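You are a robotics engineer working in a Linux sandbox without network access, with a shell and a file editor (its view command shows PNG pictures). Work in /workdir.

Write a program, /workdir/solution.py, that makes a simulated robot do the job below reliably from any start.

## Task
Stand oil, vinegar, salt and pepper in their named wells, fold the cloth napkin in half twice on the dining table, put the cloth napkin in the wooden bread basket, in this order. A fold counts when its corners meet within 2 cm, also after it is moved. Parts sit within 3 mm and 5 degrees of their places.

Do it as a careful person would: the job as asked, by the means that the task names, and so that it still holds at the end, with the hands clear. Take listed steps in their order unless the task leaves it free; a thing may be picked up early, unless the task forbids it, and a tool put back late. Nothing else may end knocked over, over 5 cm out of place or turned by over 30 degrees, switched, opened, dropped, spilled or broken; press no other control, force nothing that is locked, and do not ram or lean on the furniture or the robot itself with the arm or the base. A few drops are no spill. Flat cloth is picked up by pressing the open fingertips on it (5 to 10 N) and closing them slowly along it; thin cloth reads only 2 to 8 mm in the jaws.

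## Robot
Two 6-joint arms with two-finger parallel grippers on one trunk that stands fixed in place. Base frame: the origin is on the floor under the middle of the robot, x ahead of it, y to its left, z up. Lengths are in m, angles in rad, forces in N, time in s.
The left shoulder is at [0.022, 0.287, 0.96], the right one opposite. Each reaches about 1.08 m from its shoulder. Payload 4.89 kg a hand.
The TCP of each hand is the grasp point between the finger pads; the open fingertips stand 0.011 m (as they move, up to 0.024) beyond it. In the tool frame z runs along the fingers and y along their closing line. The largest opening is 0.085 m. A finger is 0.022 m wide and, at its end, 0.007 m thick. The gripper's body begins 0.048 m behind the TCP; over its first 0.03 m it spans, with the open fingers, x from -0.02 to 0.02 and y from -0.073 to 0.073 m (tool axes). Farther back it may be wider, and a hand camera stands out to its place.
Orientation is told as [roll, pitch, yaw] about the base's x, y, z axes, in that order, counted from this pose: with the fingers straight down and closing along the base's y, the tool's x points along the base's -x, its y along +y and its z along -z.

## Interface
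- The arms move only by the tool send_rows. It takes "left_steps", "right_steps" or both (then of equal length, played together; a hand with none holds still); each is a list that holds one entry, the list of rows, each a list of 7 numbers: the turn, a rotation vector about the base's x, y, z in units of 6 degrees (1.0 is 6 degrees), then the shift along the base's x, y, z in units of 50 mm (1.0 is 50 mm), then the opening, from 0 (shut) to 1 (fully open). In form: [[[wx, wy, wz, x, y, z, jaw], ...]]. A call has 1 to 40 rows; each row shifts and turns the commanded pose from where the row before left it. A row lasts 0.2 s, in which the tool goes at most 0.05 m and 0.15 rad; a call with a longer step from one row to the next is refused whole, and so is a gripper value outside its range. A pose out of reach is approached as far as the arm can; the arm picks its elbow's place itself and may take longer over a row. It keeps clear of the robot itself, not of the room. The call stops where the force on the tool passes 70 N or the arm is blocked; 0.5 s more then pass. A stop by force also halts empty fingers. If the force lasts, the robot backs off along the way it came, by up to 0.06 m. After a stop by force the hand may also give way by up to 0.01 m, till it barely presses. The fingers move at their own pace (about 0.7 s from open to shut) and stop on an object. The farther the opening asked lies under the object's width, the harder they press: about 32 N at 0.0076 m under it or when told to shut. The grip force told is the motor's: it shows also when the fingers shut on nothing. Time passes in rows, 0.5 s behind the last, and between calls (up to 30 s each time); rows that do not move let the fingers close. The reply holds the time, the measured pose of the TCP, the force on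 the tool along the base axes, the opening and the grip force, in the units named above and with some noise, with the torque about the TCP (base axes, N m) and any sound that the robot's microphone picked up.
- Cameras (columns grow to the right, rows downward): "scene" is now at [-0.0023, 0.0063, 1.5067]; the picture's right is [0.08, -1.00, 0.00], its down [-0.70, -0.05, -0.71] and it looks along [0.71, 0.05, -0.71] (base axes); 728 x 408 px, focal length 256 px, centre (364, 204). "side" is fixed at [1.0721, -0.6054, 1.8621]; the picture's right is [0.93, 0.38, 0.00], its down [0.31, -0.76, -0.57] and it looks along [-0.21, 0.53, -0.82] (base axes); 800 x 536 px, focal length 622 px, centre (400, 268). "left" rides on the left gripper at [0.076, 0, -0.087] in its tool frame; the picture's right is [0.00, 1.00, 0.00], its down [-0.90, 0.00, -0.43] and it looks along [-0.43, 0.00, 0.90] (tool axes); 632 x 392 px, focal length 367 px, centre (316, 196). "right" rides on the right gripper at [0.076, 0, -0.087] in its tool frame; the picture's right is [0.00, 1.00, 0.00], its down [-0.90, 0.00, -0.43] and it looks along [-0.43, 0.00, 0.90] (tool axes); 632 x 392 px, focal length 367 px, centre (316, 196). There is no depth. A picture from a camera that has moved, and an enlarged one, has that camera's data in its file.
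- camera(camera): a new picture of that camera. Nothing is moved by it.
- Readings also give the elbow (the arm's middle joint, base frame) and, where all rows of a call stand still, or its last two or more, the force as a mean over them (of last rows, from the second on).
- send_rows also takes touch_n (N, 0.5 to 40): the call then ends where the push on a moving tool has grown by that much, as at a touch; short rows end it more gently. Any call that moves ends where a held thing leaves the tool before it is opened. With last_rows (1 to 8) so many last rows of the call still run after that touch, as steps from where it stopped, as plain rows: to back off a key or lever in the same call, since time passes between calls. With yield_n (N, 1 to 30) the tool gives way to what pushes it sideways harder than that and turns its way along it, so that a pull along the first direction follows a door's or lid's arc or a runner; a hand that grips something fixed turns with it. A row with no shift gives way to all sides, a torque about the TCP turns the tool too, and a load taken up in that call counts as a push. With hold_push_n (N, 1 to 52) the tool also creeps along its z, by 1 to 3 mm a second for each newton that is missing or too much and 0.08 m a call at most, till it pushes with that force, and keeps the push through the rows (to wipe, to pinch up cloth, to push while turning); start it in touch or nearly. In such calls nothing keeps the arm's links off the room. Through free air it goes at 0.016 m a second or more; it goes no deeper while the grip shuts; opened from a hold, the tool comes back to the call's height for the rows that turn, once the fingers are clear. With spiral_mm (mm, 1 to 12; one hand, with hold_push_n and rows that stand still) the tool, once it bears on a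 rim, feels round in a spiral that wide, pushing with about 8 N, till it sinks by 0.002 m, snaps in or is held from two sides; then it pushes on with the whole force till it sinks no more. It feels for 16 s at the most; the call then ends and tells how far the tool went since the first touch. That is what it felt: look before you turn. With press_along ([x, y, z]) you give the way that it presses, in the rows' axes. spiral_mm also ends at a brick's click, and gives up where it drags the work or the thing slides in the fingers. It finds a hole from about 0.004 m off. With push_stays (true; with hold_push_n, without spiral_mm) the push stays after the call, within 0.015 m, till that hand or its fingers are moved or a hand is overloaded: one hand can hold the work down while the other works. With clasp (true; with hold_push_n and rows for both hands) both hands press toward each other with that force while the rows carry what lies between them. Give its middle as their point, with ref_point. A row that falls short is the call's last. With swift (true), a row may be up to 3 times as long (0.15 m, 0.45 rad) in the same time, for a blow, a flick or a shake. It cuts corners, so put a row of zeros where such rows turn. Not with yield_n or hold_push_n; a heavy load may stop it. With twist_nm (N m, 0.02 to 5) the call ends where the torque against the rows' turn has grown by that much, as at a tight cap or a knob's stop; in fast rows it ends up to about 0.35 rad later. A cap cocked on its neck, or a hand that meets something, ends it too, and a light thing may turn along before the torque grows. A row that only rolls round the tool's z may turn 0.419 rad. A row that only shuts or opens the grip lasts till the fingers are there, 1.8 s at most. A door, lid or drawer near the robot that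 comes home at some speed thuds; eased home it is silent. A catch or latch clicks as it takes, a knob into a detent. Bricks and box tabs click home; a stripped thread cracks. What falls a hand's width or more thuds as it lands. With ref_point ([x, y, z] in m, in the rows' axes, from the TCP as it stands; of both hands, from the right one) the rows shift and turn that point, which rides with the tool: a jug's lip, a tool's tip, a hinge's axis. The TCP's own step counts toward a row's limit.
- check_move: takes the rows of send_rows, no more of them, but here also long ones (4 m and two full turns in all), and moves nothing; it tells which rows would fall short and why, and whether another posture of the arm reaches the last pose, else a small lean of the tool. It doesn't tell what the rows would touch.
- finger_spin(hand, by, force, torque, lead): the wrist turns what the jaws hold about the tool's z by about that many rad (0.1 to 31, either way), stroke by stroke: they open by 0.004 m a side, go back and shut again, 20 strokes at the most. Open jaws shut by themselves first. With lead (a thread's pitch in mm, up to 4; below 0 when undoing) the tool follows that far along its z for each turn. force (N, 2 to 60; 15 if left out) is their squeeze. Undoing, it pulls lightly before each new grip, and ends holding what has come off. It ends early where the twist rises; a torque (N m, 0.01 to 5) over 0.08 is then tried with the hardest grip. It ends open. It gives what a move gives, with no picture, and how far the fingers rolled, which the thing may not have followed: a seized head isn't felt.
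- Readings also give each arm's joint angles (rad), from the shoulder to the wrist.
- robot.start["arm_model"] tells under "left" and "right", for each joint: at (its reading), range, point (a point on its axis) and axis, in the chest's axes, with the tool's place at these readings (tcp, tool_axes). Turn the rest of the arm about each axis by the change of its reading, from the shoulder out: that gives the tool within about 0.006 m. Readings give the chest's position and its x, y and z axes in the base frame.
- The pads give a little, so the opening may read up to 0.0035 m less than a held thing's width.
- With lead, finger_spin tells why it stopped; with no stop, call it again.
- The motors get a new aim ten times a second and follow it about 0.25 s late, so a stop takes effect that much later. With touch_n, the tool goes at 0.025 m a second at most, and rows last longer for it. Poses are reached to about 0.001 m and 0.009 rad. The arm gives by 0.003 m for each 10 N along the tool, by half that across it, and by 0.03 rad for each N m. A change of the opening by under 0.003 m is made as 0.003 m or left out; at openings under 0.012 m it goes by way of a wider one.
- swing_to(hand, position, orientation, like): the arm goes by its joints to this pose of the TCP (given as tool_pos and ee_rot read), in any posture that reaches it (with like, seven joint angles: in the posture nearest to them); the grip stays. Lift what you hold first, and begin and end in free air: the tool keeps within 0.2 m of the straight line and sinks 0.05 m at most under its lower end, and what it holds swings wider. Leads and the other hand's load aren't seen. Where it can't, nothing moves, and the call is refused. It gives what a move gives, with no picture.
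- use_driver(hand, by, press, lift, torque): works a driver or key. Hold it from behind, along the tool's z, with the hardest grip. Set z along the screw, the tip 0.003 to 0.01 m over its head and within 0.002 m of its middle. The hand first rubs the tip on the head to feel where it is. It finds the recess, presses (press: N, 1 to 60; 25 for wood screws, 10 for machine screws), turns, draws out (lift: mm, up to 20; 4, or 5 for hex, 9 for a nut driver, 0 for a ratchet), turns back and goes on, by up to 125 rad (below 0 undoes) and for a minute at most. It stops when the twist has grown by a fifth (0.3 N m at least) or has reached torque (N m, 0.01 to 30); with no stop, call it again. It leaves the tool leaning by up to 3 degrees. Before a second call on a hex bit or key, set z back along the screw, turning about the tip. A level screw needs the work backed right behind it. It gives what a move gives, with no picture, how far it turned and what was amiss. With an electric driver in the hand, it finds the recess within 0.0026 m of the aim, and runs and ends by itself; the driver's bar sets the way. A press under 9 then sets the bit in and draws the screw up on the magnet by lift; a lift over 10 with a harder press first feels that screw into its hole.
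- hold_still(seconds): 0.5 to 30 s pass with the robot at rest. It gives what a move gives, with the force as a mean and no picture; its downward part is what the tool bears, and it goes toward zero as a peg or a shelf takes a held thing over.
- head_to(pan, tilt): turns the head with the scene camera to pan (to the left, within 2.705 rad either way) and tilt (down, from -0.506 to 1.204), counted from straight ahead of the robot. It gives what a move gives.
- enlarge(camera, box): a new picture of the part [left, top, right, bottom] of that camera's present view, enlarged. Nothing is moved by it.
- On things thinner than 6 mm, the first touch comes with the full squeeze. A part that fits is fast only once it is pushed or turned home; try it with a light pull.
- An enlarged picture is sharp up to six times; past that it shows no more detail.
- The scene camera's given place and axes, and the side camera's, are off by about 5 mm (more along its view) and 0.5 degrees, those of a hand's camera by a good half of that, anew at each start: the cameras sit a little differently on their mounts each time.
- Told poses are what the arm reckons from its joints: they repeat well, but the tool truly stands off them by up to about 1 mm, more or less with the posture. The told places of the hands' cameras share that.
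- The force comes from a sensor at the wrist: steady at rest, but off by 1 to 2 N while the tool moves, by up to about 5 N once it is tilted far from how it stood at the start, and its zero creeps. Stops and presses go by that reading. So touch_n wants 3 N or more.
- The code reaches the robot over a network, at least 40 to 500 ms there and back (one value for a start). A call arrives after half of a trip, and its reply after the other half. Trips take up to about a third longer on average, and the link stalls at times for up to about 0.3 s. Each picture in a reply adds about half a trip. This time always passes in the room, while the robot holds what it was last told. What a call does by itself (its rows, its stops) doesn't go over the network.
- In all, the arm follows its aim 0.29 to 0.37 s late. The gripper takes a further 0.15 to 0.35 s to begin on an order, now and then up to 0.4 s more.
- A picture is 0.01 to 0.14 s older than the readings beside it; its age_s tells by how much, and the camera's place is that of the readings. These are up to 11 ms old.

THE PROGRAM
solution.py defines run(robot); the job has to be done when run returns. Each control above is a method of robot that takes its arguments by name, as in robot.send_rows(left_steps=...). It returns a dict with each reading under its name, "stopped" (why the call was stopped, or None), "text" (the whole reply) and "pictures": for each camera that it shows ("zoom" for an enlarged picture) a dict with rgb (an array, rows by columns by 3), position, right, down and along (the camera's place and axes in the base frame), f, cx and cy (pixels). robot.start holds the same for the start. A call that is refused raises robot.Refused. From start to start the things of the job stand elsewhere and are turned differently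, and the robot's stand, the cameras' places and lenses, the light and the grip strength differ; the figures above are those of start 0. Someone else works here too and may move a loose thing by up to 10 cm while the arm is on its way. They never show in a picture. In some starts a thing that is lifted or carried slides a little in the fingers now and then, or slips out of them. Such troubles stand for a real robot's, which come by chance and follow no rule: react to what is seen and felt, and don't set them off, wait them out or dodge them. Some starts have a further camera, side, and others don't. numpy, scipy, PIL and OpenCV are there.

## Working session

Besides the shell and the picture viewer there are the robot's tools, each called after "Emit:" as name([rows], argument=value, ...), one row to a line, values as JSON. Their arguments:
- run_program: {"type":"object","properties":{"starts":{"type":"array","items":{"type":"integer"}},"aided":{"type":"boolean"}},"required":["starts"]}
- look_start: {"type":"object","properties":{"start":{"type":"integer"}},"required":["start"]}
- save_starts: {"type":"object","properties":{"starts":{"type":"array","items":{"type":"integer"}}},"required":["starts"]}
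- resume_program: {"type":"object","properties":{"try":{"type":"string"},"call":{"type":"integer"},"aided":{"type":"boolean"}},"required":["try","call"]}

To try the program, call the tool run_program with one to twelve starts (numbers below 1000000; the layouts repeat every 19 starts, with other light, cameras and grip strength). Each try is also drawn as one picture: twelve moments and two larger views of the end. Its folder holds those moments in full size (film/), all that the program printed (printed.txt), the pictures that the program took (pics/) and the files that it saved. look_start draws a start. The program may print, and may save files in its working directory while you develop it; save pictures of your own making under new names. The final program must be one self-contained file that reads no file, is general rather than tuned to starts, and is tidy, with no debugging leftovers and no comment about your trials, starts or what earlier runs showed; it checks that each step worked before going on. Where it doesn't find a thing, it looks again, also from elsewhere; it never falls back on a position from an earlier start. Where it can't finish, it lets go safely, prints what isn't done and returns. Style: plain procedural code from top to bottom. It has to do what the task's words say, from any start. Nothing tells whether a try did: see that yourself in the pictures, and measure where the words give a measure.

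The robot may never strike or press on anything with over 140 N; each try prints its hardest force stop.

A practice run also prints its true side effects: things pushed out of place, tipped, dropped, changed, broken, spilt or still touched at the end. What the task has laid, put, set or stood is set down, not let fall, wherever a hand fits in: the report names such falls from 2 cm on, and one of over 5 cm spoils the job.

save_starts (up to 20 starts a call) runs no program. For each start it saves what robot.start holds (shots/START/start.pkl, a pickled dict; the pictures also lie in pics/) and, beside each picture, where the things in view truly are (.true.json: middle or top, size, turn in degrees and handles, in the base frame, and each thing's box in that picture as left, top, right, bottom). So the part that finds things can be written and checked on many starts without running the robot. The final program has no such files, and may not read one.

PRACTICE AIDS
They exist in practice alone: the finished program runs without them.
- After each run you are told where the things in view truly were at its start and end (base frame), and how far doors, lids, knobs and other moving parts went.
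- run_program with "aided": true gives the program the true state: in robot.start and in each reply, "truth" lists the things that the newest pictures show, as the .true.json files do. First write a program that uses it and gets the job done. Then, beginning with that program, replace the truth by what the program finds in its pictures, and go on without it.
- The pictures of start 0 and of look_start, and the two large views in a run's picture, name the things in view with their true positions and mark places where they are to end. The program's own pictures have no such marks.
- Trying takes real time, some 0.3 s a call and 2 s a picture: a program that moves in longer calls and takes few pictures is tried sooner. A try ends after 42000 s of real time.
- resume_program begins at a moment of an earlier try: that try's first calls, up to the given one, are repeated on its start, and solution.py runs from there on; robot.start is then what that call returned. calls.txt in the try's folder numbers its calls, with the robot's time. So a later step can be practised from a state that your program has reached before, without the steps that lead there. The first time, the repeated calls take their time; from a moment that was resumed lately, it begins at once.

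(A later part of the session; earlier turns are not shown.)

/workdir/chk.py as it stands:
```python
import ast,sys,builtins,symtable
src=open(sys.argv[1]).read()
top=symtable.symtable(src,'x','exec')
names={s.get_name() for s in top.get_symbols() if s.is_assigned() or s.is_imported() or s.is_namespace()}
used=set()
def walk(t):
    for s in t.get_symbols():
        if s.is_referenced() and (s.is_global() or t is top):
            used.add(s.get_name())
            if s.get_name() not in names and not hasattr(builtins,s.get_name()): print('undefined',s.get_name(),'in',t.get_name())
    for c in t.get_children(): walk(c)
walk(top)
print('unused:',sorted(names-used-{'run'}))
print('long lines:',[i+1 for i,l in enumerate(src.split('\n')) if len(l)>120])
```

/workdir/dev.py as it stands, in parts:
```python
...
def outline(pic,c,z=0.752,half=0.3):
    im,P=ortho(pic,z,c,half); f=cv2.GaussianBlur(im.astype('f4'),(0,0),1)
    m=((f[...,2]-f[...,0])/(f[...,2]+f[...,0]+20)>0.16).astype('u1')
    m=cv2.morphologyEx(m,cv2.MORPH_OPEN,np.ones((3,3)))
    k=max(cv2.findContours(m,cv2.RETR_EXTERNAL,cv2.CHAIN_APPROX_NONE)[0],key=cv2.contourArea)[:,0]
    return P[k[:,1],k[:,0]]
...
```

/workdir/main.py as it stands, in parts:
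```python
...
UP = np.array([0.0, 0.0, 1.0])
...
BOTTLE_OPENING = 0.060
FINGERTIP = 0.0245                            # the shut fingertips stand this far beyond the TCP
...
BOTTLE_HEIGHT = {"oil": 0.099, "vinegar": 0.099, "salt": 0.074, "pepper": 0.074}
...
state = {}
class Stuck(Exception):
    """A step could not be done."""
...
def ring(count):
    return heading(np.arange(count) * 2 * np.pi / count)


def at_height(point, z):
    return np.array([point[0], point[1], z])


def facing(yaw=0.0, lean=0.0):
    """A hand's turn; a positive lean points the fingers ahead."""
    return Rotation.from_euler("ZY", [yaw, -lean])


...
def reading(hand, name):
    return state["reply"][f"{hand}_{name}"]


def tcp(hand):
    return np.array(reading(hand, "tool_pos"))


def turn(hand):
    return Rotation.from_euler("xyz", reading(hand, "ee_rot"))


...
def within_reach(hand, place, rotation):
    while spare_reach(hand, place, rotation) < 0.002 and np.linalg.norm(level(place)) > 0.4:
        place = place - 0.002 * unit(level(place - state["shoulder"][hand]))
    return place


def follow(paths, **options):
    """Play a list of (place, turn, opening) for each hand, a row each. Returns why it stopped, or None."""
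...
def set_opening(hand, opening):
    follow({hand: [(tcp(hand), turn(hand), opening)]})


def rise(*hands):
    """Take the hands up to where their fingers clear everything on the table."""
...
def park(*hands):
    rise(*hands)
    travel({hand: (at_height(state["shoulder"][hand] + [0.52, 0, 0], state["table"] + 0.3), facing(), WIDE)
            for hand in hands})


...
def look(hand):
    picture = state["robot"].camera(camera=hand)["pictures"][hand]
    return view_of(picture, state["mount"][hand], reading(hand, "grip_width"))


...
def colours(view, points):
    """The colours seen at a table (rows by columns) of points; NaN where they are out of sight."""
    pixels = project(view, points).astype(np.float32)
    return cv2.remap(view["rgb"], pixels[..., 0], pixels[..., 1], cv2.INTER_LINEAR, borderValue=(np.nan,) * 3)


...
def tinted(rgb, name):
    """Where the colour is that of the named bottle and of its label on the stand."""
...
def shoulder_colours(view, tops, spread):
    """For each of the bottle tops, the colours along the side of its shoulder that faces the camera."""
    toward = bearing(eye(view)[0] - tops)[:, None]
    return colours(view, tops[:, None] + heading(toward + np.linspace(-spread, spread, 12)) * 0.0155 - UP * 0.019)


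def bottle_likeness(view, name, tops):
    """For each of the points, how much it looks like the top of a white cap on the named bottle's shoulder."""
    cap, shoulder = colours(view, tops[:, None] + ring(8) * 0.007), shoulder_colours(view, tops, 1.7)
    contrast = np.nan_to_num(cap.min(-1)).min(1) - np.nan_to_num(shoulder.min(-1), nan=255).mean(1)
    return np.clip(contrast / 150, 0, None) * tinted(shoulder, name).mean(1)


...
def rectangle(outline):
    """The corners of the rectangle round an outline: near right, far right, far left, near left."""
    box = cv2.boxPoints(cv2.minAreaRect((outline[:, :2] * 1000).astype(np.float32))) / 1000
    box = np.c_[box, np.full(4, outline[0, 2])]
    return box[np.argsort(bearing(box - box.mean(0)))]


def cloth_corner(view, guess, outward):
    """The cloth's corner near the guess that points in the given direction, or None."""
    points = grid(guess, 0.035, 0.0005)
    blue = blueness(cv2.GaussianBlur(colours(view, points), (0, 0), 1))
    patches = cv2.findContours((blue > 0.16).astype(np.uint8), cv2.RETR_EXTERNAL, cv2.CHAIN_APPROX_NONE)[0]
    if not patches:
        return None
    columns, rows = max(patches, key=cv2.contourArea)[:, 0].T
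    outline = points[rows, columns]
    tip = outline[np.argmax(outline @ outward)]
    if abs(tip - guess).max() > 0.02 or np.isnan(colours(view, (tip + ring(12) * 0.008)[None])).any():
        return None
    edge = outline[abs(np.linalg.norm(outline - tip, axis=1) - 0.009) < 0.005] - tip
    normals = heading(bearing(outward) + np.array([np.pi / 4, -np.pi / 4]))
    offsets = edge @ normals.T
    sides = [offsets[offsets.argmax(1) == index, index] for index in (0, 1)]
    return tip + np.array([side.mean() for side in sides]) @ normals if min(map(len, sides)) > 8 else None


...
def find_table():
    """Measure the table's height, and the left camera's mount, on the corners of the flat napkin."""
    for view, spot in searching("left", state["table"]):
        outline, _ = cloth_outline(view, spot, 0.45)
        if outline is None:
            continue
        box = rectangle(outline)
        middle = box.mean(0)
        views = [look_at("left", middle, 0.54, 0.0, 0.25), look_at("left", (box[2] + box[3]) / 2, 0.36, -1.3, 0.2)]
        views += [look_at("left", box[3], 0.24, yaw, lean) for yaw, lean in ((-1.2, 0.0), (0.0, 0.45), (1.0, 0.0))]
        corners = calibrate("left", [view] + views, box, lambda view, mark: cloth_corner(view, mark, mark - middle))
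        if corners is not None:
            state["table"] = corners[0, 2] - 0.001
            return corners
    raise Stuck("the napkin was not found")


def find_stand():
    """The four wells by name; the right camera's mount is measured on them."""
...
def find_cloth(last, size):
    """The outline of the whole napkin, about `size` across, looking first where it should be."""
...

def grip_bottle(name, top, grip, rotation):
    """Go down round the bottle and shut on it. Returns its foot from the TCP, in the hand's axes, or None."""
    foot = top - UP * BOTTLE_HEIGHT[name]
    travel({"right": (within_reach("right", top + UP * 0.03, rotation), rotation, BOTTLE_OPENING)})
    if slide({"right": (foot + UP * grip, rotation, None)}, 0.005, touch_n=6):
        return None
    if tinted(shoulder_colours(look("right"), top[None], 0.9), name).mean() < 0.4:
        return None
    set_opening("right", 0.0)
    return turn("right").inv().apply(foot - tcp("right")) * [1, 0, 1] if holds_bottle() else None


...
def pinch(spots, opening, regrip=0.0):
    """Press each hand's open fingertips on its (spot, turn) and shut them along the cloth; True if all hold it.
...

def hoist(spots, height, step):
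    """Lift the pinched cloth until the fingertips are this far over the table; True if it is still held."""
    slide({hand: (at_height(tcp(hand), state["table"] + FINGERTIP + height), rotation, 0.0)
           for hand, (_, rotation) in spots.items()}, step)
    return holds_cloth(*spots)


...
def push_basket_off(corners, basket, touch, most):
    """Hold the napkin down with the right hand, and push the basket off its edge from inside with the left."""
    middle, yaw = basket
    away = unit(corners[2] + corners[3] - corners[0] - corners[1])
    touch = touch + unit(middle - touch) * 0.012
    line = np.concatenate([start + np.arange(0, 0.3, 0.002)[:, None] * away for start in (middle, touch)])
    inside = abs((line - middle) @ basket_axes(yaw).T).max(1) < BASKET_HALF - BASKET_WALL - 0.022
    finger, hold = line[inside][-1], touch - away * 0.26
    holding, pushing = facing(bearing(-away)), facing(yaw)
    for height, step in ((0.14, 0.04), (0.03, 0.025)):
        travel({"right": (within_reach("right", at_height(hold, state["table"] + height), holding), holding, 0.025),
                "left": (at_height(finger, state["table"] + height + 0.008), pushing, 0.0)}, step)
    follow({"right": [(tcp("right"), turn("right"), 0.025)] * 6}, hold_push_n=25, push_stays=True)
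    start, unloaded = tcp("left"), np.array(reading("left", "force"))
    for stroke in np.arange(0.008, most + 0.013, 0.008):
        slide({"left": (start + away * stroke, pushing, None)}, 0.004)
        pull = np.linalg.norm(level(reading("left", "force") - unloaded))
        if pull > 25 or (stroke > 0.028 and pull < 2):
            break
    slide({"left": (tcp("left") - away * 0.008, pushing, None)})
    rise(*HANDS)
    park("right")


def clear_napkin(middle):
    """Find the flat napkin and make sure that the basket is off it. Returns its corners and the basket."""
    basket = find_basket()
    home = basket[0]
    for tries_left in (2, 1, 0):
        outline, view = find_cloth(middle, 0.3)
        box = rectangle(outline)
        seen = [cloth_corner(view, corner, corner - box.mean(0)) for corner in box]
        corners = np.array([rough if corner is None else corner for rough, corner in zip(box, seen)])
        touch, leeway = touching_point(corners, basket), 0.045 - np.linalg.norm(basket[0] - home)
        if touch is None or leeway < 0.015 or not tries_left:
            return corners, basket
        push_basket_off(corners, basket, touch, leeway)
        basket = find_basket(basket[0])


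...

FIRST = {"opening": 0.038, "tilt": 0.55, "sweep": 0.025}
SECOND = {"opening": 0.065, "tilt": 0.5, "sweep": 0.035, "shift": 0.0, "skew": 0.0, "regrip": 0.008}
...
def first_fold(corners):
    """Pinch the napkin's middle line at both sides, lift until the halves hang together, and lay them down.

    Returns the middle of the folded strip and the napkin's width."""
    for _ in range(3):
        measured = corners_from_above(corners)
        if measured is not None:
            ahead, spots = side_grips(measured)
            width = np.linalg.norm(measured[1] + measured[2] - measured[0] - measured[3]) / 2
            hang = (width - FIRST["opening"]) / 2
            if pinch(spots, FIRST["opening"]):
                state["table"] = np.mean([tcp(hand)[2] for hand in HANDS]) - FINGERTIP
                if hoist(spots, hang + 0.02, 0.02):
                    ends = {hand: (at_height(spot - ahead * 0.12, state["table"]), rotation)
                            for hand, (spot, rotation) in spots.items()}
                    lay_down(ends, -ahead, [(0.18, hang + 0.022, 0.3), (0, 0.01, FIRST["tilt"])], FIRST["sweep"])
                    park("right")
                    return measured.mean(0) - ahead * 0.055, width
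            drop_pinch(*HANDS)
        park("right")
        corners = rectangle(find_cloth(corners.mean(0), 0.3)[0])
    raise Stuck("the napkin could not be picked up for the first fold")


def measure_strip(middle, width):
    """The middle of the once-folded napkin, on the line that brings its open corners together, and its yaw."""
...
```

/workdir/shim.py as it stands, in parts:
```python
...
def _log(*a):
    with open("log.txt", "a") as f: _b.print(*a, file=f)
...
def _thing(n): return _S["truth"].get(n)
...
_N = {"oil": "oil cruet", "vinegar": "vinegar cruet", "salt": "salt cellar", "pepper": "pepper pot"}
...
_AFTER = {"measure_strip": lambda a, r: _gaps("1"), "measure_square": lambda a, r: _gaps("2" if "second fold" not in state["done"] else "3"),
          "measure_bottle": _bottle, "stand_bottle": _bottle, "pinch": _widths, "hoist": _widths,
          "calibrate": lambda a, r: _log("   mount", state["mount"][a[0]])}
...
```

View /workdir/my/a.png

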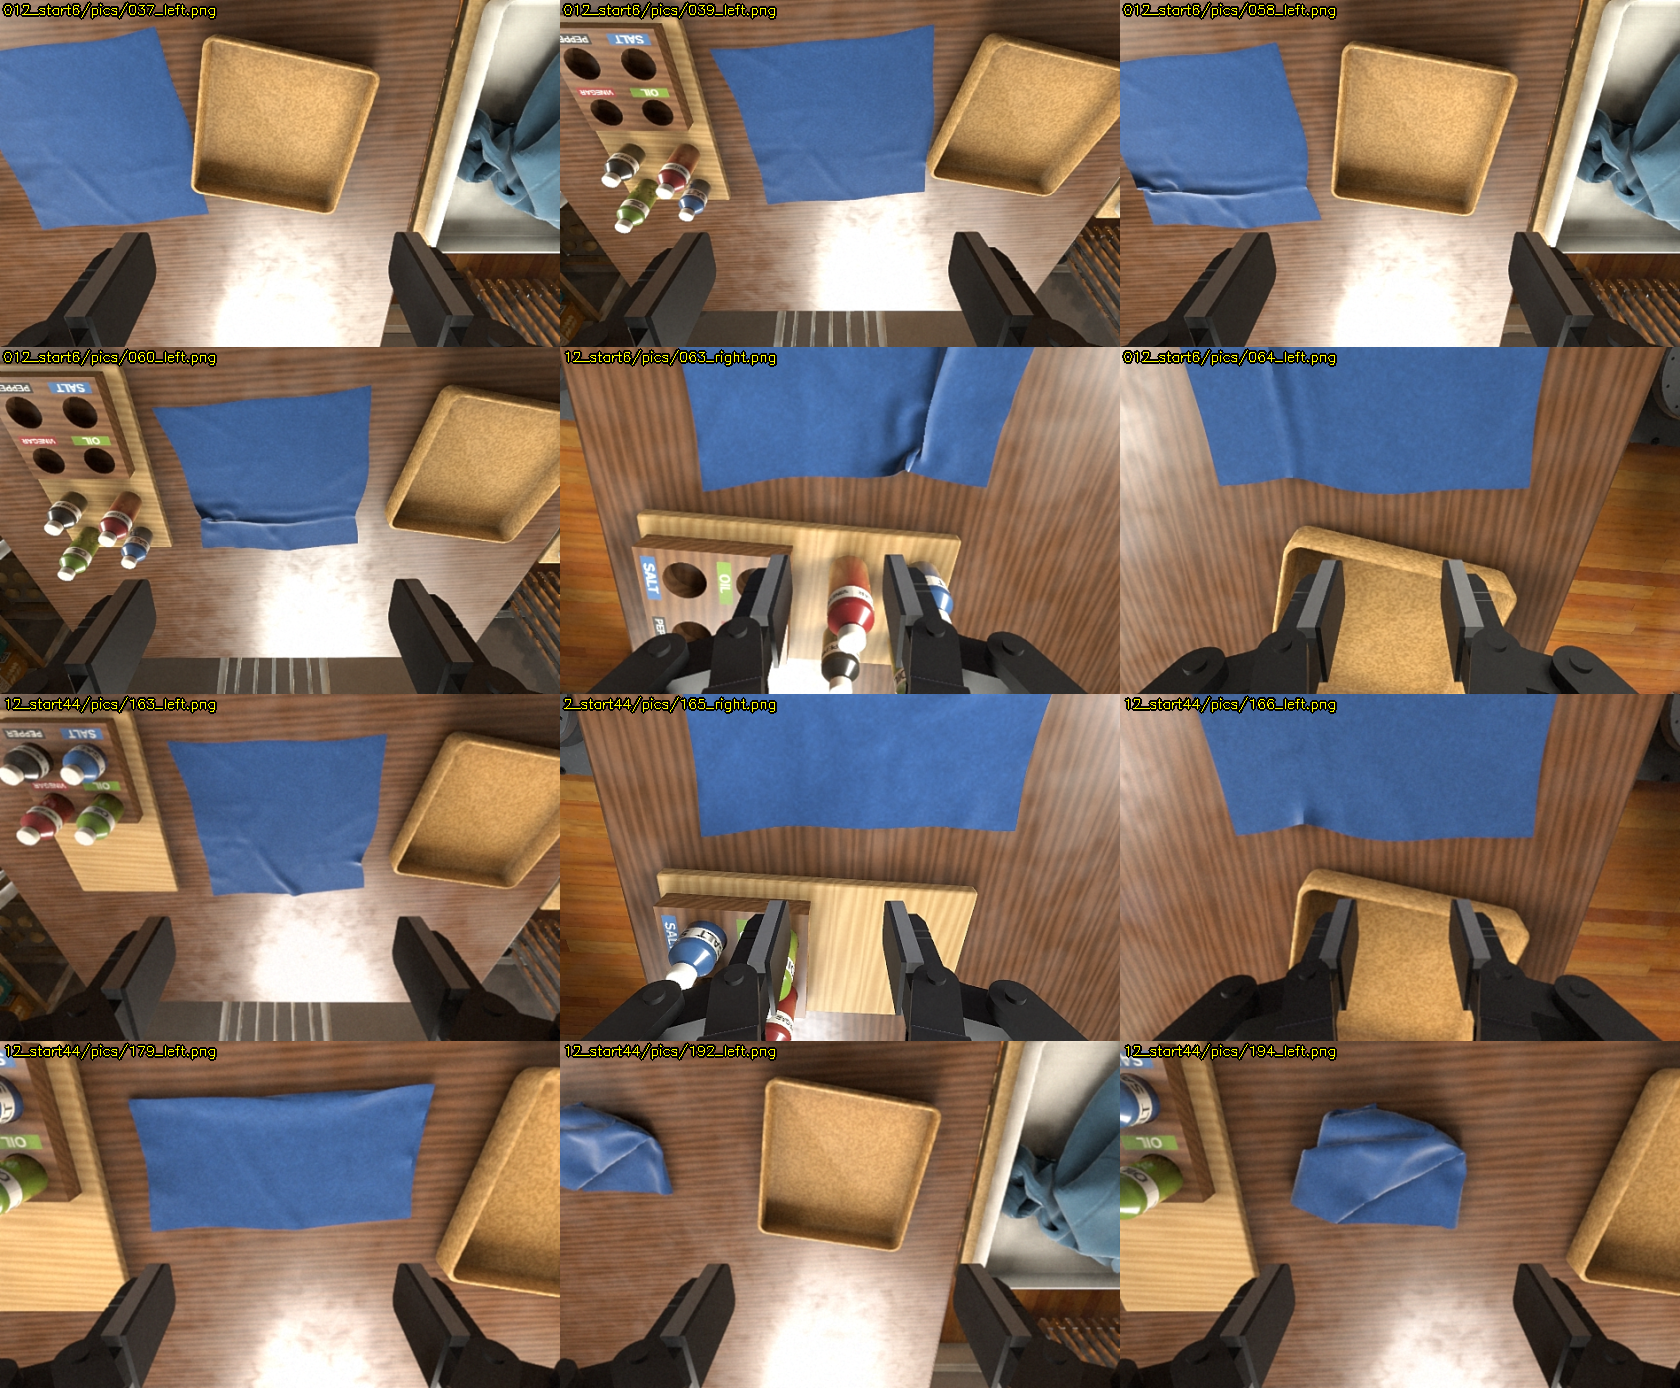

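```bash
cd /workdir && python3 - <<'EOF'
s=open('main.py').read()
old=s[s.index('    foot = top - UP * BOTTLE_HEIGHT[name]\n'):s.index('    set_opening("right", 0.0)')]
new='''    foot = top - UP * BOTTLE_HEIGHT[name]
    for place in np.linspace(top + UP * 0.03, foot + UP * grip, 6):
        if slide({"right": (within_reach("right", place, rotation), rotation, BOTTLE_OPENING)}, 0.005, touch_n=6):
            return None
        if not still_there(look("right"), name, top):
            return None
'''
s=s.replace(old,new)
s=s.replace('''def grip_bottle(''','''def still_there(view, name, top):
    """Whether the named bottle's shoulder, and its cap as long as that is in sight, are where they were measured."""
    if np.isnan(colours(view, (top + ring(8) * 0.007)[None])).any():
        return tinted(shoulder_colours(view, top[None], 0.9), name).mean() > 0.4
    return bottle_likeness(view, name, top[None])[0] > 0.1


def grip_bottle(''')
s=s.replace('''    """Go down round the bottle and shut on it. Returns''','''    """Go down round the bottle, watching it, and shut on it. Returns''')
# corners by extreme points
s=s.replace('''def cloth_corner(''','''def tips(outline):
    """The points of an outline that reach farthest toward the corners of the rectangle round it."""
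    box = rectangle(outline)
    return outline[np.argmax(outline @ (box - box.mean(0)).T, 0)]


def cloth_corner(''')
s=s.replace('''        box = rectangle(outline)
        seen = [cloth_corner(view, corner, corner - box.mean(0)) for corner in box]
        corners = np.array([rough if corner is None else corner for rough, corner in zip(box, seen)])
''','''        corners = tips(outline)
''').replace('''        outline, view = find_cloth(middle, 0.3)
        corners = tips(outline)
''','''        corners = tips(find_cloth(middle, 0.3)[0])
''')
s=s.replace("corners = rectangle(find_cloth(corners.mean(0), 0.3)[0])","corners = tips(find_cloth(corners.mean(0), 0.3)[0])")
s=s.replace('''def hoist(''','''def smooth_out(hand, opening):
    """Press the fingertips on the cloth and open them along it, which flattens a ridge between them."""
    first = max(state["opening"][hand], 0.014)
    follow({hand: [(tcp(hand), turn(hand), first)]})
    slide({hand: (at_height(tcp(hand), state["table"] + FINGERTIP + 0.002), turn(hand), None)}, 0.004)
    widths = [first] * 4 + [*np.linspace(first, opening, 5)[1:]]
    follow({hand: [(tcp(hand), turn(hand), width) for width in widths]}, hold_push_n=5)
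    rise(hand)


def hoist(''')
s=s.replace('holding), holding, 0.025)','holding), holding, HOLD["opening"])').replace('turn("right"), 0.025)] * 6}, hold_push_n=25','turn("right"), HOLD["opening"])] * 6}, hold_push_n=HOLD["force"]')
s=s.replace('''    slide({"left": (tcp("left") - away * 0.008, pushing, None)})
''','''    slide({"left": (tcp("left") - away * 0.008, pushing, None)})
    if HOLD["spread"]:
        smooth_out("right", HOLD["spread"])
''')
s=s.replace('FIRST = {','HOLD = {"opening": 0.025, "force": 25, "spread": 0}\nFIRST = {')
open('main.py','w').write(s)
EOF
python3 chk.py main.py
cat > exp.py <<'EOF'

def _cloth_only():
    find_stand(); park("right"); return {}
def _still(view, name, top, _f=still_there):
    r = _f(view, name, top); o = _thing(_N[name])
    _log("    still", name, tcp("right"), r, round(float(bottle_likeness(view, name, top[None])[0]), 2), o["centre"], o["tilt"]); return r
still_there = _still
def _slide(goals, *a, _f=slide, **k):
    r = _f(goals, *a, **k)
    if a == (0.004,) and "left" in goals and state["opening"]["left"] == 0: _log("    stroke", tcp("left"), reading("left", "force"), reading("right", "force"))
    return r
slide = _slide
_AFTER["clear_napkin"] = lambda a, r: _log("CLEAR", _thing("cloth napkin"))
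def _second(middle, width, _f=second_fold):
    for k in range(3):
        middle, yaw = measure_strip(middle, width)
        spots = {"left": (middle, facing(yaw))}
        pinch(spots, SECOND["opening"], SECOND["regrip"])
        for j in range(2):
            if reading("left", "grip_width") > 0.0032:
                follow({"left": [(tcp("left") + UP * up, turn("left"), w) for up, w in [(0, 0.014)] + [(0.003, 0.014)] * 2 + [(0.003, 0)] * 2]})
                _log("   again", reading("left", "grip_width"), reading("left", "grasp_force"))
        smooth_out("left", 0.07)
    return _f(middle, width)
_V = [(0.025, 25, 0.06), (0.0, 25, 0), (0.0, 16, 0), (0.025, 16, 0), (0.06, 22, 0), (0.0, 22, 0.04)]
def _setup(n):
    global stand_bottles, second_fold, clear_napkin
    if n == 2:
        def clear_napkin(m): raise Stuck("enough")
        return
    stand_bottles = _cloth_only; second_fold = _second
    k = n // 19
    HOLD.update(zip(("opening", "force", "spread"), _V[k % 6])); SECOND.update(skew=(0.02, 0.04)[k % 2], shift=0.002)
    _log(HOLD, SECOND)
EOF
cat main.py shim.py exp.py > solution.py; python3 -c "import solution"
```

```text
unused: []
long lines: [632, 841, 945, 975, 976, 1000]
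```

Emit:
run_program(starts=[2,6,25,44,63,82,101,120,139,158,177,196], aided=true)

```text
start 2: the program ran to its end; ended at 251 s after 209 calls; force stops 0; side effects: none; picture: runs/013_start2/film.png
truly, at the start (base frame, m): oil cruet middle [0.925, -0.285, 0.816], turned 0.0 degrees; vinegar cruet middle [0.85, -0.195, 0.816], turned 0.0 degrees; salt cellar middle [0.925, -0.195, 0.803], turned 0.0 degrees; pepper pot middle [0.85, -0.285, 0.803], turned 0.0 degrees; cloth napkin middle [0.821, 0.051, 0.751], its own corners [[0.686, -0.125, 0.751], [0.985, -0.085, 0.751], [0.952, 0.217, 0.751], [0.651, 0.177, 0.751]], 100% lying open; dining table top [1.0, 0.05, 0.75], turned 0.0 degrees; wooden bread basket top [0.8, 0.367, 0.754], turned -72.0 degrees; cruet stand middle [0.72, -0.24, 0.779], turned -90.0 degrees; cruet board middle [0.8, -0.24, 0.758], turned -90.0 degrees
truly, at the end (base frame, m): oil cruet middle [0.763, -0.204, 0.824], turned 0.0 degrees; vinegar cruet middle [0.762, -0.276, 0.824], turned 0.0 degrees; salt cellar middle [0.692, -0.203, 0.811], turned 0.0 degrees; pepper pot middle [0.692, -0.276, 0.811], turned 0.0 degrees; cloth napkin middle [0.821, 0.051, 0.751], its own corners [[0.686, -0.125, 0.751], [0.985, -0.085, 0.751], [0.952, 0.217, 0.751], [0.651, 0.177, 0.751]], 100% lying open; dining table top [1.0, 0.05, 0.75], turned 0.0 degrees; wooden bread basket top [0.8, 0.367, 0.754], turned -72.0 degrees; cruet stand middle [0.72, -0.24, 0.779], turned -90.0 degrees; wooden bread basket middle [0.8, 0.367, 0.77], turned -72.0 degrees; cruet board middle [0.8, -0.24, 0.758], turned -90.0 degrees
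Stopped: enough.
Not done: first fold, second fold, napkin in the basket

start 6: the program ran to its end; ended at 176 s after 77 calls; force stops 0; side effects: none; picture: runs/013_start6/film.png
truly, at the start (base frame, m): oil cruet middle [0.925, -0.285, 0.816], turned 0.0 degrees; vinegar cruet middle [0.85, -0.195, 0.816], turned 0.0 degrees; salt cellar middle [0.925, -0.195, 0.803], turned 0.0 degrees; pepper pot middle [0.85, -0.285, 0.803], turned 0.0 degrees; cloth napkin middle [0.821, 0.051, 0.751], its own corners [[0.686, -0.125, 0.751], [0.985, -0.085, 0.751], [0.951, 0.217, 0.751], [0.651, 0.177, 0.751]], 100% lying open; dining table top [1.0, 0.05, 0.75], turned 0.0 degrees; wooden bread basket top [0.793, 0.338, 0.754], turned -101.0 degrees; cruet stand middle [0.72, -0.24, 0.779], turned -90.0 degrees; wooden bread basket middle [0.793, 0.338, 0.77], turned -101.0 degrees; cruet board middle [0.8, -0.24, 0.758], turned -90.0 degrees
truly, at the end (base frame, m): oil cruet middle [0.925, -0.285, 0.816], turned 0.0 degrees; vinegar cruet middle [0.85, -0.195, 0.816], turned 0.0 degrees; salt cellar middle [0.925, -0.195, 0.803], turned 0.0 degrees; pepper pot middle [0.85, -0.285, 0.803], turned 0.0 degrees; cloth napkin middle [0.771, 0.037, 0.753], its own corners [[0.861, -0.097, 0.751], [0.855, -0.092, 0.753], [0.828, 0.178, 0.751], [0.83, 0.174, 0.751]], 46% lying open; dining table top [1.0, 0.05, 0.75], turned 0.0 degrees; wooden bread basket top [0.797, 0.366, 0.754], turned -100.0 degrees; cruet stand middle [0.72, -0.24, 0.779], turned -90.0 degrees; wooden bread basket middle [0.797, 0.366, 0.77], turned -100.0 degrees; cruet board middle [0.8, -0.24, 0.758], turned -90.0 degrees
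truly, parts that move: green mailer left front ear turns from 90 (shut) to 0 (open) degrees: -0 at the start, -0 to -0 on the way, -0 at the end; green mailer front wall turns from 90 (shut) to 0 (open) degrees: 0 at the start, 0 to 0 on the way, 0 at the end; green mailer right front ear turns from 90 (shut) to 0 (open) degrees: -0 at the start, -0 to -0 on the way, -0 at the end
Stopped: the first fold did not come out even.
Not done: oil, vinegar, salt, pepper, first fold, second fold, napkin in the basket

start 25: the program ran to its end; ended at 162 s after 73 calls; force stops 0; side effects: none; picture: runs/013_start25/film.png
truly, at the start (base frame, m): oil cruet middle [0.925, -0.285, 0.816], turned 0.0 degrees; vinegar cruet middle [0.85, -0.195, 0.816], turned 0.0 degrees; salt cellar middle [0.925, -0.195, 0.803], turned 0.0 degrees; pepper pot middle [0.85, -0.285, 0.803], turned 0.0 degrees; cloth napkin middle [0.821, 0.051, 0.751], its own corners [[0.686, -0.125, 0.751], [0.985, -0.085, 0.751], [0.951, 0.217, 0.751], [0.651, 0.177, 0.751]], 100% lying open; dining table top [1.0, 0.05, 0.75], turned 0.0 degrees; wooden bread basket top [0.793, 0.338, 0.754], turned -101.0 degrees; cruet stand middle [0.72, -0.24, 0.779], turned -90.0 degrees; cruet board middle [0.8, -0.24, 0.758], turned -90.0 degrees
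truly, at the end (base frame, m): oil cruet middle [0.925, -0.285, 0.816], turned 0.0 degrees; vinegar cruet middle [0.85, -0.195, 0.816], turned 0.0 degrees; salt cellar middle [0.925, -0.195, 0.803], turned 0.0 degrees; pepper pot middle [0.85, -0.285, 0.803], turned 0.0 degrees; cloth napkin middle [0.764, 0.046, 0.753], its own corners [[0.848, -0.092, 0.751], [0.845, -0.087, 0.753], [0.835, 0.18, 0.751], [0.825, 0.187, 0.751]], 48% lying open; dining table top [1.0, 0.05, 0.75], turned 0.0 degrees; wooden bread basket top [0.796, 0.366, 0.754], turned -101.0 degrees; cruet stand middle [0.72, -0.24, 0.779], turned -90.0 degrees; wooden bread basket middle [0.796, 0.366, 0.77], turned -101.0 degrees; cruet board middle [0.8, -0.24, 0.758], turned -90.0 degrees
truly, parts that move: green mailer left front ear turns from 90 (shut) to 0 (open) degrees: -0 at the start, -0 to -0 on the way, -0 at the end; green mailer front wall turns from 90 (shut) to 0 (open) degrees: 0 at the start, 0 to 0 on the way, 0 at the end; green mailer right front ear turns from 90 (shut) to 0 (open) degrees: -0 at the start, -0 to -0 on the way, -0 at the end
Stopped: the first fold did not come out even.
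Not done: oil, vinegar, salt, pepper, first fold, second fold, napkin in the basket

start 44: the program ran to its end; ended at 164 s after 82 calls; force stops 0; side effects: none; picture: runs/013_start44/film.png
truly, at the start (base frame, m): oil cruet middle [0.925, -0.285, 0.816], turned 0.0 degrees; vinegar cruet middle [0.85, -0.195, 0.816], turned 0.0 degrees; salt cellar middle [0.925, -0.195, 0.803], turned 0.0 degrees; pepper pot middle [0.85, -0.285, 0.803], turned 0.0 degrees; cloth napkin middle [0.821, 0.051, 0.751], its own corners [[0.686, -0.125, 0.751], [0.985, -0.085, 0.751], [0.951, 0.217, 0.751], [0.651, 0.177, 0.751]], 100% lying open; dining table top [1.0, 0.05, 0.75], turned 0.0 degrees; wooden bread basket top [0.793, 0.338, 0.754], turned -101.0 degrees; cruet stand middle [0.72, -0.24, 0.779], turned -90.0 degrees; cruet board middle [0.8, -0.24, 0.758], turned -90.0 degrees; wooden bread basket middle [0.793, 0.338, 0.77], turned -101.0 degrees
truly, at the end (base frame, m): oil cruet middle [0.925, -0.285, 0.816], turned 0.0 degrees; vinegar cruet middle [0.85, -0.195, 0.816], turned 0.0 degrees; salt cellar middle [0.925, -0.195, 0.803], turned 0.0 degrees; pepper pot middle [0.85, -0.285, 0.803], turned 0.0 degrees; cloth napkin middle [0.77, 0.047, 0.754], its own corners [[0.86, -0.08, 0.751], [0.856, -0.074, 0.753], [0.843, 0.177, 0.751], [0.843, 0.175, 0.751]], 46% lying open; dining table top [1.0, 0.05, 0.75], turned 0.0 degrees; wooden bread basket top [0.797, 0.368, 0.754], turned -100.0 degrees; cruet stand middle [0.72, -0.24, 0.779], turned -90.0 degrees; wooden bread basket middle [0.797, 0.368, 0.77], turned -100.0 degrees; cruet board middle [0.8, -0.24, 0.758], turned -90.0 degrees
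truly, parts that move: green mailer left front ear turns from 90 (shut) to 0 (open) degrees: -0 at the start, -0 to -0 on the way, -0 at the end; green mailer front wall turns from 90 (shut) to 0 (open) degrees: 0 at the start, 0 to 0 on the way, 0 at the end; green mailer right front ear turns from 90 (shut) to 0 (open) degrees: -0 at the start, -0 to -0 on the way, -0 at the end
Stopped: the first fold did not come out even.
Not done: oil, vinegar, salt, pepper, first fold, second fold, napkin in the basket

start 63: the program ran to its end; ended at 164 s after 83 calls; force stops 0; side effects: none; picture: runs/013_start63/film.png
truly, at the start (base frame, m): oil cruet middle [0.925, -0.285, 0.816], turned 0.0 degrees; vinegar cruet middle [0.85, -0.195, 0.816], turned 0.0 degrees; salt cellar middle [0.925, -0.195, 0.803], turned 0.0 degrees; pepper pot middle [0.85, -0.285, 0.803], turned 0.0 degrees; cloth napkin middle [0.821, 0.051, 0.751], its own corners [[0.686, -0.125, 0.751], [0.985, -0.085, 0.751], [0.951, 0.217, 0.751], [0.651, 0.177, 0.751]], 100% lying open; dining table top [1.0, 0.05, 0.75], turned 0.0 degrees; wooden bread basket top [0.793, 0.338, 0.754], turned -101.0 degrees; cruet stand middle [0.72, -0.24, 0.779], turned -90.0 degrees; wooden bread basket middle [0.793, 0.338, 0.77], turned -101.0 degrees; cruet board middle [0.8, -0.24, 0.758], turned -90.0 degrees
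truly, at the end (base frame, m): oil cruet middle [0.925, -0.285, 0.816], turned 0.0 degrees; vinegar cruet middle [0.85, -0.195, 0.816], turned 0.0 degrees; salt cellar middle [0.925, -0.195, 0.803], turned 0.0 degrees; pepper pot middle [0.85, -0.285, 0.803], turned 0.0 degrees; cloth napkin middle [0.768, 0.037, 0.754], its own corners [[0.851, -0.098, 0.751], [0.848, -0.089, 0.752], [0.832, 0.172, 0.752], [0.833, 0.167, 0.751]], 45% lying open; dining table top [1.0, 0.05, 0.75], turned 0.0 degrees; wooden bread basket top [0.796, 0.368, 0.754], turned -101.0 degrees; cruet stand middle [0.72, -0.24, 0.779], turned -90.0 degrees; wooden bread basket middle [0.796, 0.368, 0.77], turned -101.0 degrees; cruet board middle [0.8, -0.24, 0.758], turned -90.0 degrees
truly, parts that move: green mailer left front ear turns from 90 (shut) to 0 (open) degrees: -0 at the start, -0 to -0 on the way, -0 at the end; green mailer front wall turns from 90 (shut) to 0 (open) degrees: 0 at the start, 0 to 0 on the way, 0 at the end; green mailer right front ear turns from 90 (shut) to 0 (open) degrees: -0 at the start, -0 to -0 on the way, -0 at the end
Stopped: the first fold did not come out even.
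Not done: oil, vinegar, salt, pepper, first fold, second fold, napkin in the basket

start 82: the program ran to its end; ended at 110 s after 63 calls; force stops 0; side effects: none; picture: runs/013_start82/film.png
truly, at the start (base frame, m): oil cruet middle [0.925, -0.285, 0.816], turned 0.0 degrees; vinegar cruet middle [0.85, -0.195, 0.816], turned 0.0 degrees; salt cellar middle [0.925, -0.195, 0.803], turned 0.0 degrees; pepper pot middle [0.85, -0.285, 0.803], turned 0.0 degrees; cloth napkin middle [0.821, 0.051, 0.751], its own corners [[0.686, -0.125, 0.751], [0.985, -0.085, 0.751], [0.951, 0.217, 0.751], [0.651, 0.177, 0.751]], 100% lying open; dining table top [1.0, 0.05, 0.75], turned 0.0 degrees; wooden bread basket top [0.793, 0.338, 0.754], turned -101.0 degrees; cruet stand middle [0.72, -0.24, 0.779], turned -90.0 degrees
truly, at the end (base frame, m): oil cruet middle [0.925, -0.285, 0.816], turned 0.0 degrees; vinegar cruet middle [0.85, -0.195, 0.816], turned 0.0 degrees; salt cellar middle [0.925, -0.195, 0.803], turned 0.0 degrees; pepper pot middle [0.85, -0.285, 0.803], turned 0.0 degrees; cloth napkin middle [0.771, 0.033, 0.752], its own corners [[0.818, -0.138, 0.751], [0.866, -0.104, 0.751], [0.834, 0.194, 0.751], [0.843, 0.165, 0.751]], 54% lying open; dining table top [1.0, 0.05, 0.75], turned 0.0 degrees; wooden bread basket top [0.799, 0.375, 0.754], turned -100.0 degrees; cruet stand middle [0.72, -0.24, 0.779], turned -90.0 degrees; wooden bread basket middle [0.799, 0.375, 0.77], turned -100.0 degrees; cruet board middle [0.8, -0.24, 0.758], turned -90.0 degrees
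truly, parts that move: green mailer left front ear turns from 90 (shut) to 0 (open) degrees: -0 at the start, -0 to -0 on the way, -0 at the end; green mailer front wall turns from 90 (shut) to 0 (open) degrees: 0 at the start, 0 to 0 on the way, 0 at the end; green mailer right front ear turns from 90 (shut) to 0 (open) degrees: -0 at the start, -0 to -0 on the way, -0 at the end
Stopped: the first fold did not come out even.
Not done: oil, vinegar, salt, pepper, first fold, second fold, napkin in the basket

start 101: the program ran to its end; ended at 148 s after 75 calls; force stops 0; side effects: none; picture: runs/013_start101/film.png
truly, at the start (base frame, m): oil cruet middle [0.925, -0.285, 0.816], turned 0.0 degrees; vinegar cruet middle [0.85, -0.195, 0.816], turned 0.0 degrees; salt cellar middle [0.925, -0.195, 0.803], turned 0.0 degrees; pepper pot middle [0.85, -0.285, 0.803], turned 0.0 degrees; cloth napkin middle [0.821, 0.051, 0.751], its own corners [[0.686, -0.125, 0.751], [0.985, -0.085, 0.751], [0.951, 0.217, 0.751], [0.651, 0.177, 0.751]], 100% lying open; dining table top [1.0, 0.05, 0.75], turned 0.0 degrees; wooden bread basket top [0.793, 0.338, 0.754], turned -101.0 degrees; cruet stand middle [0.72, -0.24, 0.779], turned -90.0 degrees; wooden bread basket middle [0.793, 0.338, 0.77], turned -101.0 degrees
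truly, at the end (base frame, m): oil cruet middle [0.925, -0.285, 0.816], turned 0.0 degrees; vinegar cruet middle [0.85, -0.195, 0.816], turned 0.0 degrees; salt cellar middle [0.925, -0.195, 0.803], turned 0.0 degrees; pepper pot middle [0.85, -0.285, 0.803], turned 0.0 degrees; cloth napkin middle [0.764, 0.042, 0.754], its own corners [[0.85, -0.091, 0.751], [0.848, -0.092, 0.753], [0.837, 0.176, 0.751], [0.821, 0.18, 0.751]], 47% lying open; dining table top [1.0, 0.05, 0.75], turned 0.0 degrees; wooden bread basket top [0.797, 0.366, 0.754], turned -101.0 degrees; cruet stand middle [0.72, -0.24, 0.779], turned -90.0 degrees; wooden bread basket middle [0.797, 0.366, 0.77], turned -101.0 degrees; cruet board middle [0.8, -0.24, 0.758], turned -90.0 degrees
truly, parts that move: green mailer left front ear turns from 90 (shut) to 0 (open) degrees: -0 at the start, -0 to -0 on the way, -0 at the end; green mailer front wall turns from 90 (shut) to 0 (open) degrees: 0 at the start, 0 to 0 on the way, 0 at the end; green mailer right front ear turns from 90 (shut) to 0 (open) degrees: -0 at the start, -0 to -0 on the way, -0 at the end
Stopped: the first fold did not come out even.
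Not done: oil, vinegar, salt, pepper, first fold, second fold, napkin in the basket

start 120: the program ran to its end; ended at 148 s after 76 calls; force stops 0; side effects: none; picture: runs/013_start120/film.png
truly, at the start (base frame, m): oil cruet middle [0.925, -0.285, 0.816], turned 0.0 degrees; vinegar cruet middle [0.85, -0.195, 0.816], turned 0.0 degrees; salt cellar middle [0.925, -0.195, 0.803], turned 0.0 degrees; pepper pot middle [0.85, -0.285, 0.803], turned 0.0 degrees; cloth napkin middle [0.821, 0.051, 0.751], its own corners [[0.686, -0.125, 0.751], [0.985, -0.085, 0.751], [0.951, 0.217, 0.751], [0.651, 0.177, 0.751]], 100% lying open; dining table top [1.0, 0.05, 0.75], turned 0.0 degrees; wooden bread basket top [0.793, 0.338, 0.754], turned -101.0 degrees; cruet stand middle [0.72, -0.24, 0.779], turned -90.0 degrees; cruet board middle [0.8, -0.24, 0.758], turned -90.0 degrees
truly, at the end (base frame, m): oil cruet middle [0.925, -0.285, 0.816], turned 0.0 degrees; vinegar cruet middle [0.85, -0.195, 0.816], turned 0.0 degrees; salt cellar middle [0.925, -0.195, 0.803], turned 0.0 degrees; pepper pot middle [0.85, -0.285, 0.803], turned 0.0 degrees; cloth napkin middle [0.758, 0.043, 0.753], its own corners [[0.833, -0.106, 0.751], [0.838, -0.094, 0.753], [0.828, 0.186, 0.751], [0.824, 0.18, 0.751]], 49% lying open; dining table top [1.0, 0.05, 0.75], turned 0.0 degrees; wooden bread basket top [0.798, 0.372, 0.754], turned -100.0 degrees; cruet stand middle [0.72, -0.24, 0.779], turned -90.0 degrees; wooden bread basket middle [0.798, 0.372, 0.77], turned -100.0 degrees; cruet board middle [0.8, -0.24, 0.758], turned -90.0 degrees
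truly, parts that move: green mailer left front ear turns from 90 (shut) to 0 (open) degrees: -0 at the start, -0 to -0 on the way, -0 at the end; green mailer front wall turns from 90 (shut) to 0 (open) degrees: 0 at the start, 0 to 0 on the way, 0 at the end; green mailer right front ear turns from 90 (shut) to 0 (open) degrees: -0 at the start, -0 to -0 on the way, -0 at the end
Stopped: the first fold did not come out even.
Not done: oil, vinegar, salt, pepper, first fold, second fold, napkin in the basket

start 139: the program ran to its end; ended at 174 s after 83 calls; force stops 0; side effects: none; picture: runs/013_start139/film.png
truly, at the start (base frame, m): oil cruet middle [0.925, -0.285, 0.816], turned 0.0 degrees; vinegar cruet middle [0.85, -0.195, 0.816], turned 0.0 degrees; salt cellar middle [0.925, -0.195, 0.803], turned 0.0 degrees; pepper pot middle [0.85, -0.285, 0.803], turned 0.0 degrees; cloth napkin middle [0.821, 0.051, 0.751], its own corners [[0.686, -0.125, 0.751], [0.985, -0.085, 0.751], [0.951, 0.217, 0.751], [0.651, 0.177, 0.751]], 100% lying open; dining table top [1.0, 0.05, 0.75], turned 0.0 degrees; wooden bread basket top [0.793, 0.338, 0.754], turned -101.0 degrees; cruet stand middle [0.72, -0.24, 0.779], turned -90.0 degrees; cruet board middle [0.8, -0.24, 0.758], turned -90.0 degrees; wooden bread basket middle [0.793, 0.338, 0.77], turned -101.0 degrees
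truly, at the end (base frame, m): oil cruet middle [0.925, -0.285, 0.816], turned 0.0 degrees; vinegar cruet middle [0.85, -0.195, 0.816], turned 0.0 degrees; salt cellar middle [0.925, -0.195, 0.803], turned 0.0 degrees; pepper pot middle [0.85, -0.285, 0.803], turned 0.0 degrees; cloth napkin middle [0.765, 0.046, 0.755], its own corners [[0.853, -0.075, 0.751], [0.852, -0.068, 0.753], [0.836, 0.173, 0.751], [0.826, 0.174, 0.751]], 43% lying open; dining table top [1.0, 0.05, 0.75], turned 0.0 degrees; wooden bread basket top [0.797, 0.366, 0.754], turned -101.0 degrees; cruet stand middle [0.72, -0.24, 0.779], turned -90.0 degrees; wooden bread basket middle [0.797, 0.366, 0.77], turned -101.0 degrees; cruet board middle [0.8, -0.24, 0.758], turned -90.0 degrees
truly, parts that move: green mailer left front ear turns from 90 (shut) to 0 (open) degrees: -0 at the start, -0 to -0 on the way, -0 at the end; green mailer front wall turns from 90 (shut) to 0 (open) degrees: 0 at the start, 0 to 0 on the way, 0 at the end; green mailer right front ear turns from 90 (shut) to 0 (open) degrees: -0 at the start, -0 to -0 on the way, -0 at the end
Stopped: the first fold did not come out even.
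Not done: oil, vinegar, salt, pepper, first fold, second fold, napkin in the basket

start 158: the program ran to its end; ended at 158 s after 82 calls; force stops 0; side effects: none; picture: runs/013_start158/film.png
truly, at the start (base frame, m): oil cruet middle [0.925, -0.285, 0.816], turned 0.0 degrees; vinegar cruet middle [0.85, -0.195, 0.816], turned 0.0 degrees; salt cellar middle [0.925, -0.195, 0.803], turned 0.0 degrees; pepper pot middle [0.85, -0.285, 0.803], turned 0.0 degrees; cloth napkin middle [0.821, 0.051, 0.751], its own corners [[0.686, -0.125, 0.751], [0.985, -0.085, 0.751], [0.951, 0.217, 0.751], [0.651, 0.177, 0.751]], 100% lying open; dining table top [1.0, 0.05, 0.75], turned 0.0 degrees; wooden bread basket top [0.793, 0.338, 0.754], turned -101.0 degrees; cruet stand middle [0.72, -0.24, 0.779], turned -90.0 degrees; cruet board middle [0.8, -0.24, 0.758], turned -90.0 degrees
truly, at the end (base frame, m): oil cruet middle [0.925, -0.285, 0.816], turned 0.0 degrees; vinegar cruet middle [0.85, -0.195, 0.816], turned 0.0 degrees; salt cellar middle [0.925, -0.195, 0.803], turned 0.0 degrees; pepper pot middle [0.85, -0.285, 0.803], turned 0.0 degrees; cloth napkin middle [0.766, 0.04, 0.754], its own corners [[0.852, -0.093, 0.751], [0.849, -0.086, 0.753], [0.83, 0.173, 0.751], [0.831, 0.171, 0.751]], 45% lying open; dining table top [1.0, 0.05, 0.75], turned 0.0 degrees; wooden bread basket top [0.797, 0.367, 0.754], turned -101.0 degrees; cruet stand middle [0.72, -0.24, 0.779], turned -90.0 degrees; wooden bread basket middle [0.797, 0.367, 0.77], turned -101.0 degrees; cruet board middle [0.8, -0.24, 0.758], turned -90.0 degrees
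truly, parts that move: green mailer left front ear turns from 90 (shut) to 0 (open) degrees: -0 at the start, -0 to -0 on the way, -0 at the end; green mailer front wall turns from 90 (shut) to 0 (open) degrees: 0 at the start, 0 to 0 on the way, 0 at the end; green mailer right front ear turns from 90 (shut) to 0 (open) degrees: -0 at the start, -0 to -0 on the way, -0 at the end
Stopped: the first fold did not come out even.
Not done: oil, vinegar, salt, pepper, first fold, second fold, napkin in the basket

start 177: the program ran to its end; ended at 35 s after 23 calls; force stops 0; side effects: none; picture: runs/013_start177/film.png
truly, at the start (base frame, m): oil cruet middle [0.925, -0.285, 0.816], turned 0.0 degrees; vinegar cruet middle [0.85, -0.195, 0.816], turned 0.0 degrees; salt cellar middle [0.925, -0.195, 0.803], turned 0.0 degrees; pepper pot middle [0.85, -0.285, 0.803], turned 0.0 degrees; cloth napkin middle [0.821, 0.051, 0.751], its own corners [[0.686, -0.125, 0.751], [0.985, -0.085, 0.751], [0.951, 0.217, 0.751], [0.651, 0.177, 0.751]], 100% lying open; dining table top [1.0, 0.05, 0.75], turned 0.0 degrees; wooden bread basket top [0.793, 0.338, 0.754], turned -101.0 degrees; cruet stand middle [0.72, -0.24, 0.779], turned -90.0 degrees; cruet board middle [0.8, -0.24, 0.758], turned -90.0 degrees; wooden bread basket middle [0.793, 0.338, 0.77], turned -101.0 degrees
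truly, at the end (base frame, m): oil cruet middle [0.925, -0.285, 0.816], turned 0.0 degrees; vinegar cruet middle [0.85, -0.195, 0.816], turned 0.0 degrees; salt cellar middle [0.925, -0.195, 0.803], turned 0.0 degrees; pepper pot middle [0.85, -0.285, 0.803], turned 0.0 degrees; cloth napkin middle [0.821, 0.051, 0.751], its own corners [[0.686, -0.125, 0.751], [0.985, -0.085, 0.751], [0.951, 0.217, 0.751], [0.651, 0.177, 0.751]], 100% lying open; dining table top [1.0, 0.05, 0.75], turned 0.0 degrees; wooden bread basket top [0.793, 0.338, 0.754], turned -101.0 degrees; cruet stand middle [0.72, -0.24, 0.779], turned -90.0 degrees; wooden bread basket middle [0.793, 0.338, 0.77], turned -101.0 degrees; cruet board middle [0.8, -0.24, 0.758], turned -90.0 degrees
Stopped: the stand's four wells were not found.
Not done: oil, vinegar, salt, pepper, first fold, second fold, napkin in the basket

start 196: the program ran to its end; ended at 126 s after 66 calls; force stops 0; side effects: none; picture: runs/013_start196/film.png
truly, at the start (base frame, m): oil cruet middle [0.925, -0.285, 0.816], turned 0.0 degrees; vinegar cruet middle [0.85, -0.195, 0.816], turned 0.0 degrees; salt cellar middle [0.925, -0.195, 0.803], turned 0.0 degrees; pepper pot middle [0.85, -0.285, 0.803], turned 0.0 degrees; cloth napkin middle [0.821, 0.051, 0.751], its own corners [[0.686, -0.125, 0.751], [0.985, -0.085, 0.751], [0.951, 0.217, 0.751], [0.651, 0.177, 0.751]], 100% lying open; dining table top [1.0, 0.05, 0.75], turned 0.0 degrees; wooden bread basket top [0.793, 0.338, 0.754], turned -101.0 degrees; cruet stand middle [0.72, -0.24, 0.779], turned -90.0 degrees; cruet board middle [0.8, -0.24, 0.758], turned -90.0 degrees
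truly, at the end (base frame, m): oil cruet middle [0.925, -0.285, 0.816], turned 0.0 degrees; vinegar cruet middle [0.85, -0.195, 0.816], turned 0.0 degrees; salt cellar middle [0.925, -0.195, 0.803], turned 0.0 degrees; pepper pot middle [0.85, -0.285, 0.803], turned 0.0 degrees; cloth napkin middle [0.764, 0.055, 0.753], its own corners [[0.801, -0.12, 0.751], [0.883, -0.073, 0.751], [0.827, 0.225, 0.751], [0.814, 0.184, 0.751]], 60% lying open; dining table top [1.0, 0.05, 0.75], turned 0.0 degrees; wooden bread basket top [0.803, 0.376, 0.754], turned -107.0 degrees; cruet stand middle [0.72, -0.24, 0.779], turned -90.0 degrees; wooden bread basket middle [0.803, 0.376, 0.77], turned -107.0 degrees; cruet board middle [0.8, -0.24, 0.758], turned -90.0 degrees
truly, parts that move: green mailer left front ear turns from 90 (shut) to 0 (open) degrees: -0 at the start, -0 to -0 on the way, -0 at the end; green mailer front wall turns from 90 (shut) to 0 (open) degrees: 0 at the start, 0 to 0 on the way, 0 at the end; green mailer right front ear turns from 90 (shut) to 0 (open) degrees: -0 at the start, -0 to -0 on the way, -0 at the end
Stopped: the first fold did not come out even.
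Not done: oil, vinegar, salt, pepper, first fold, second fold, napkin in the basket
```

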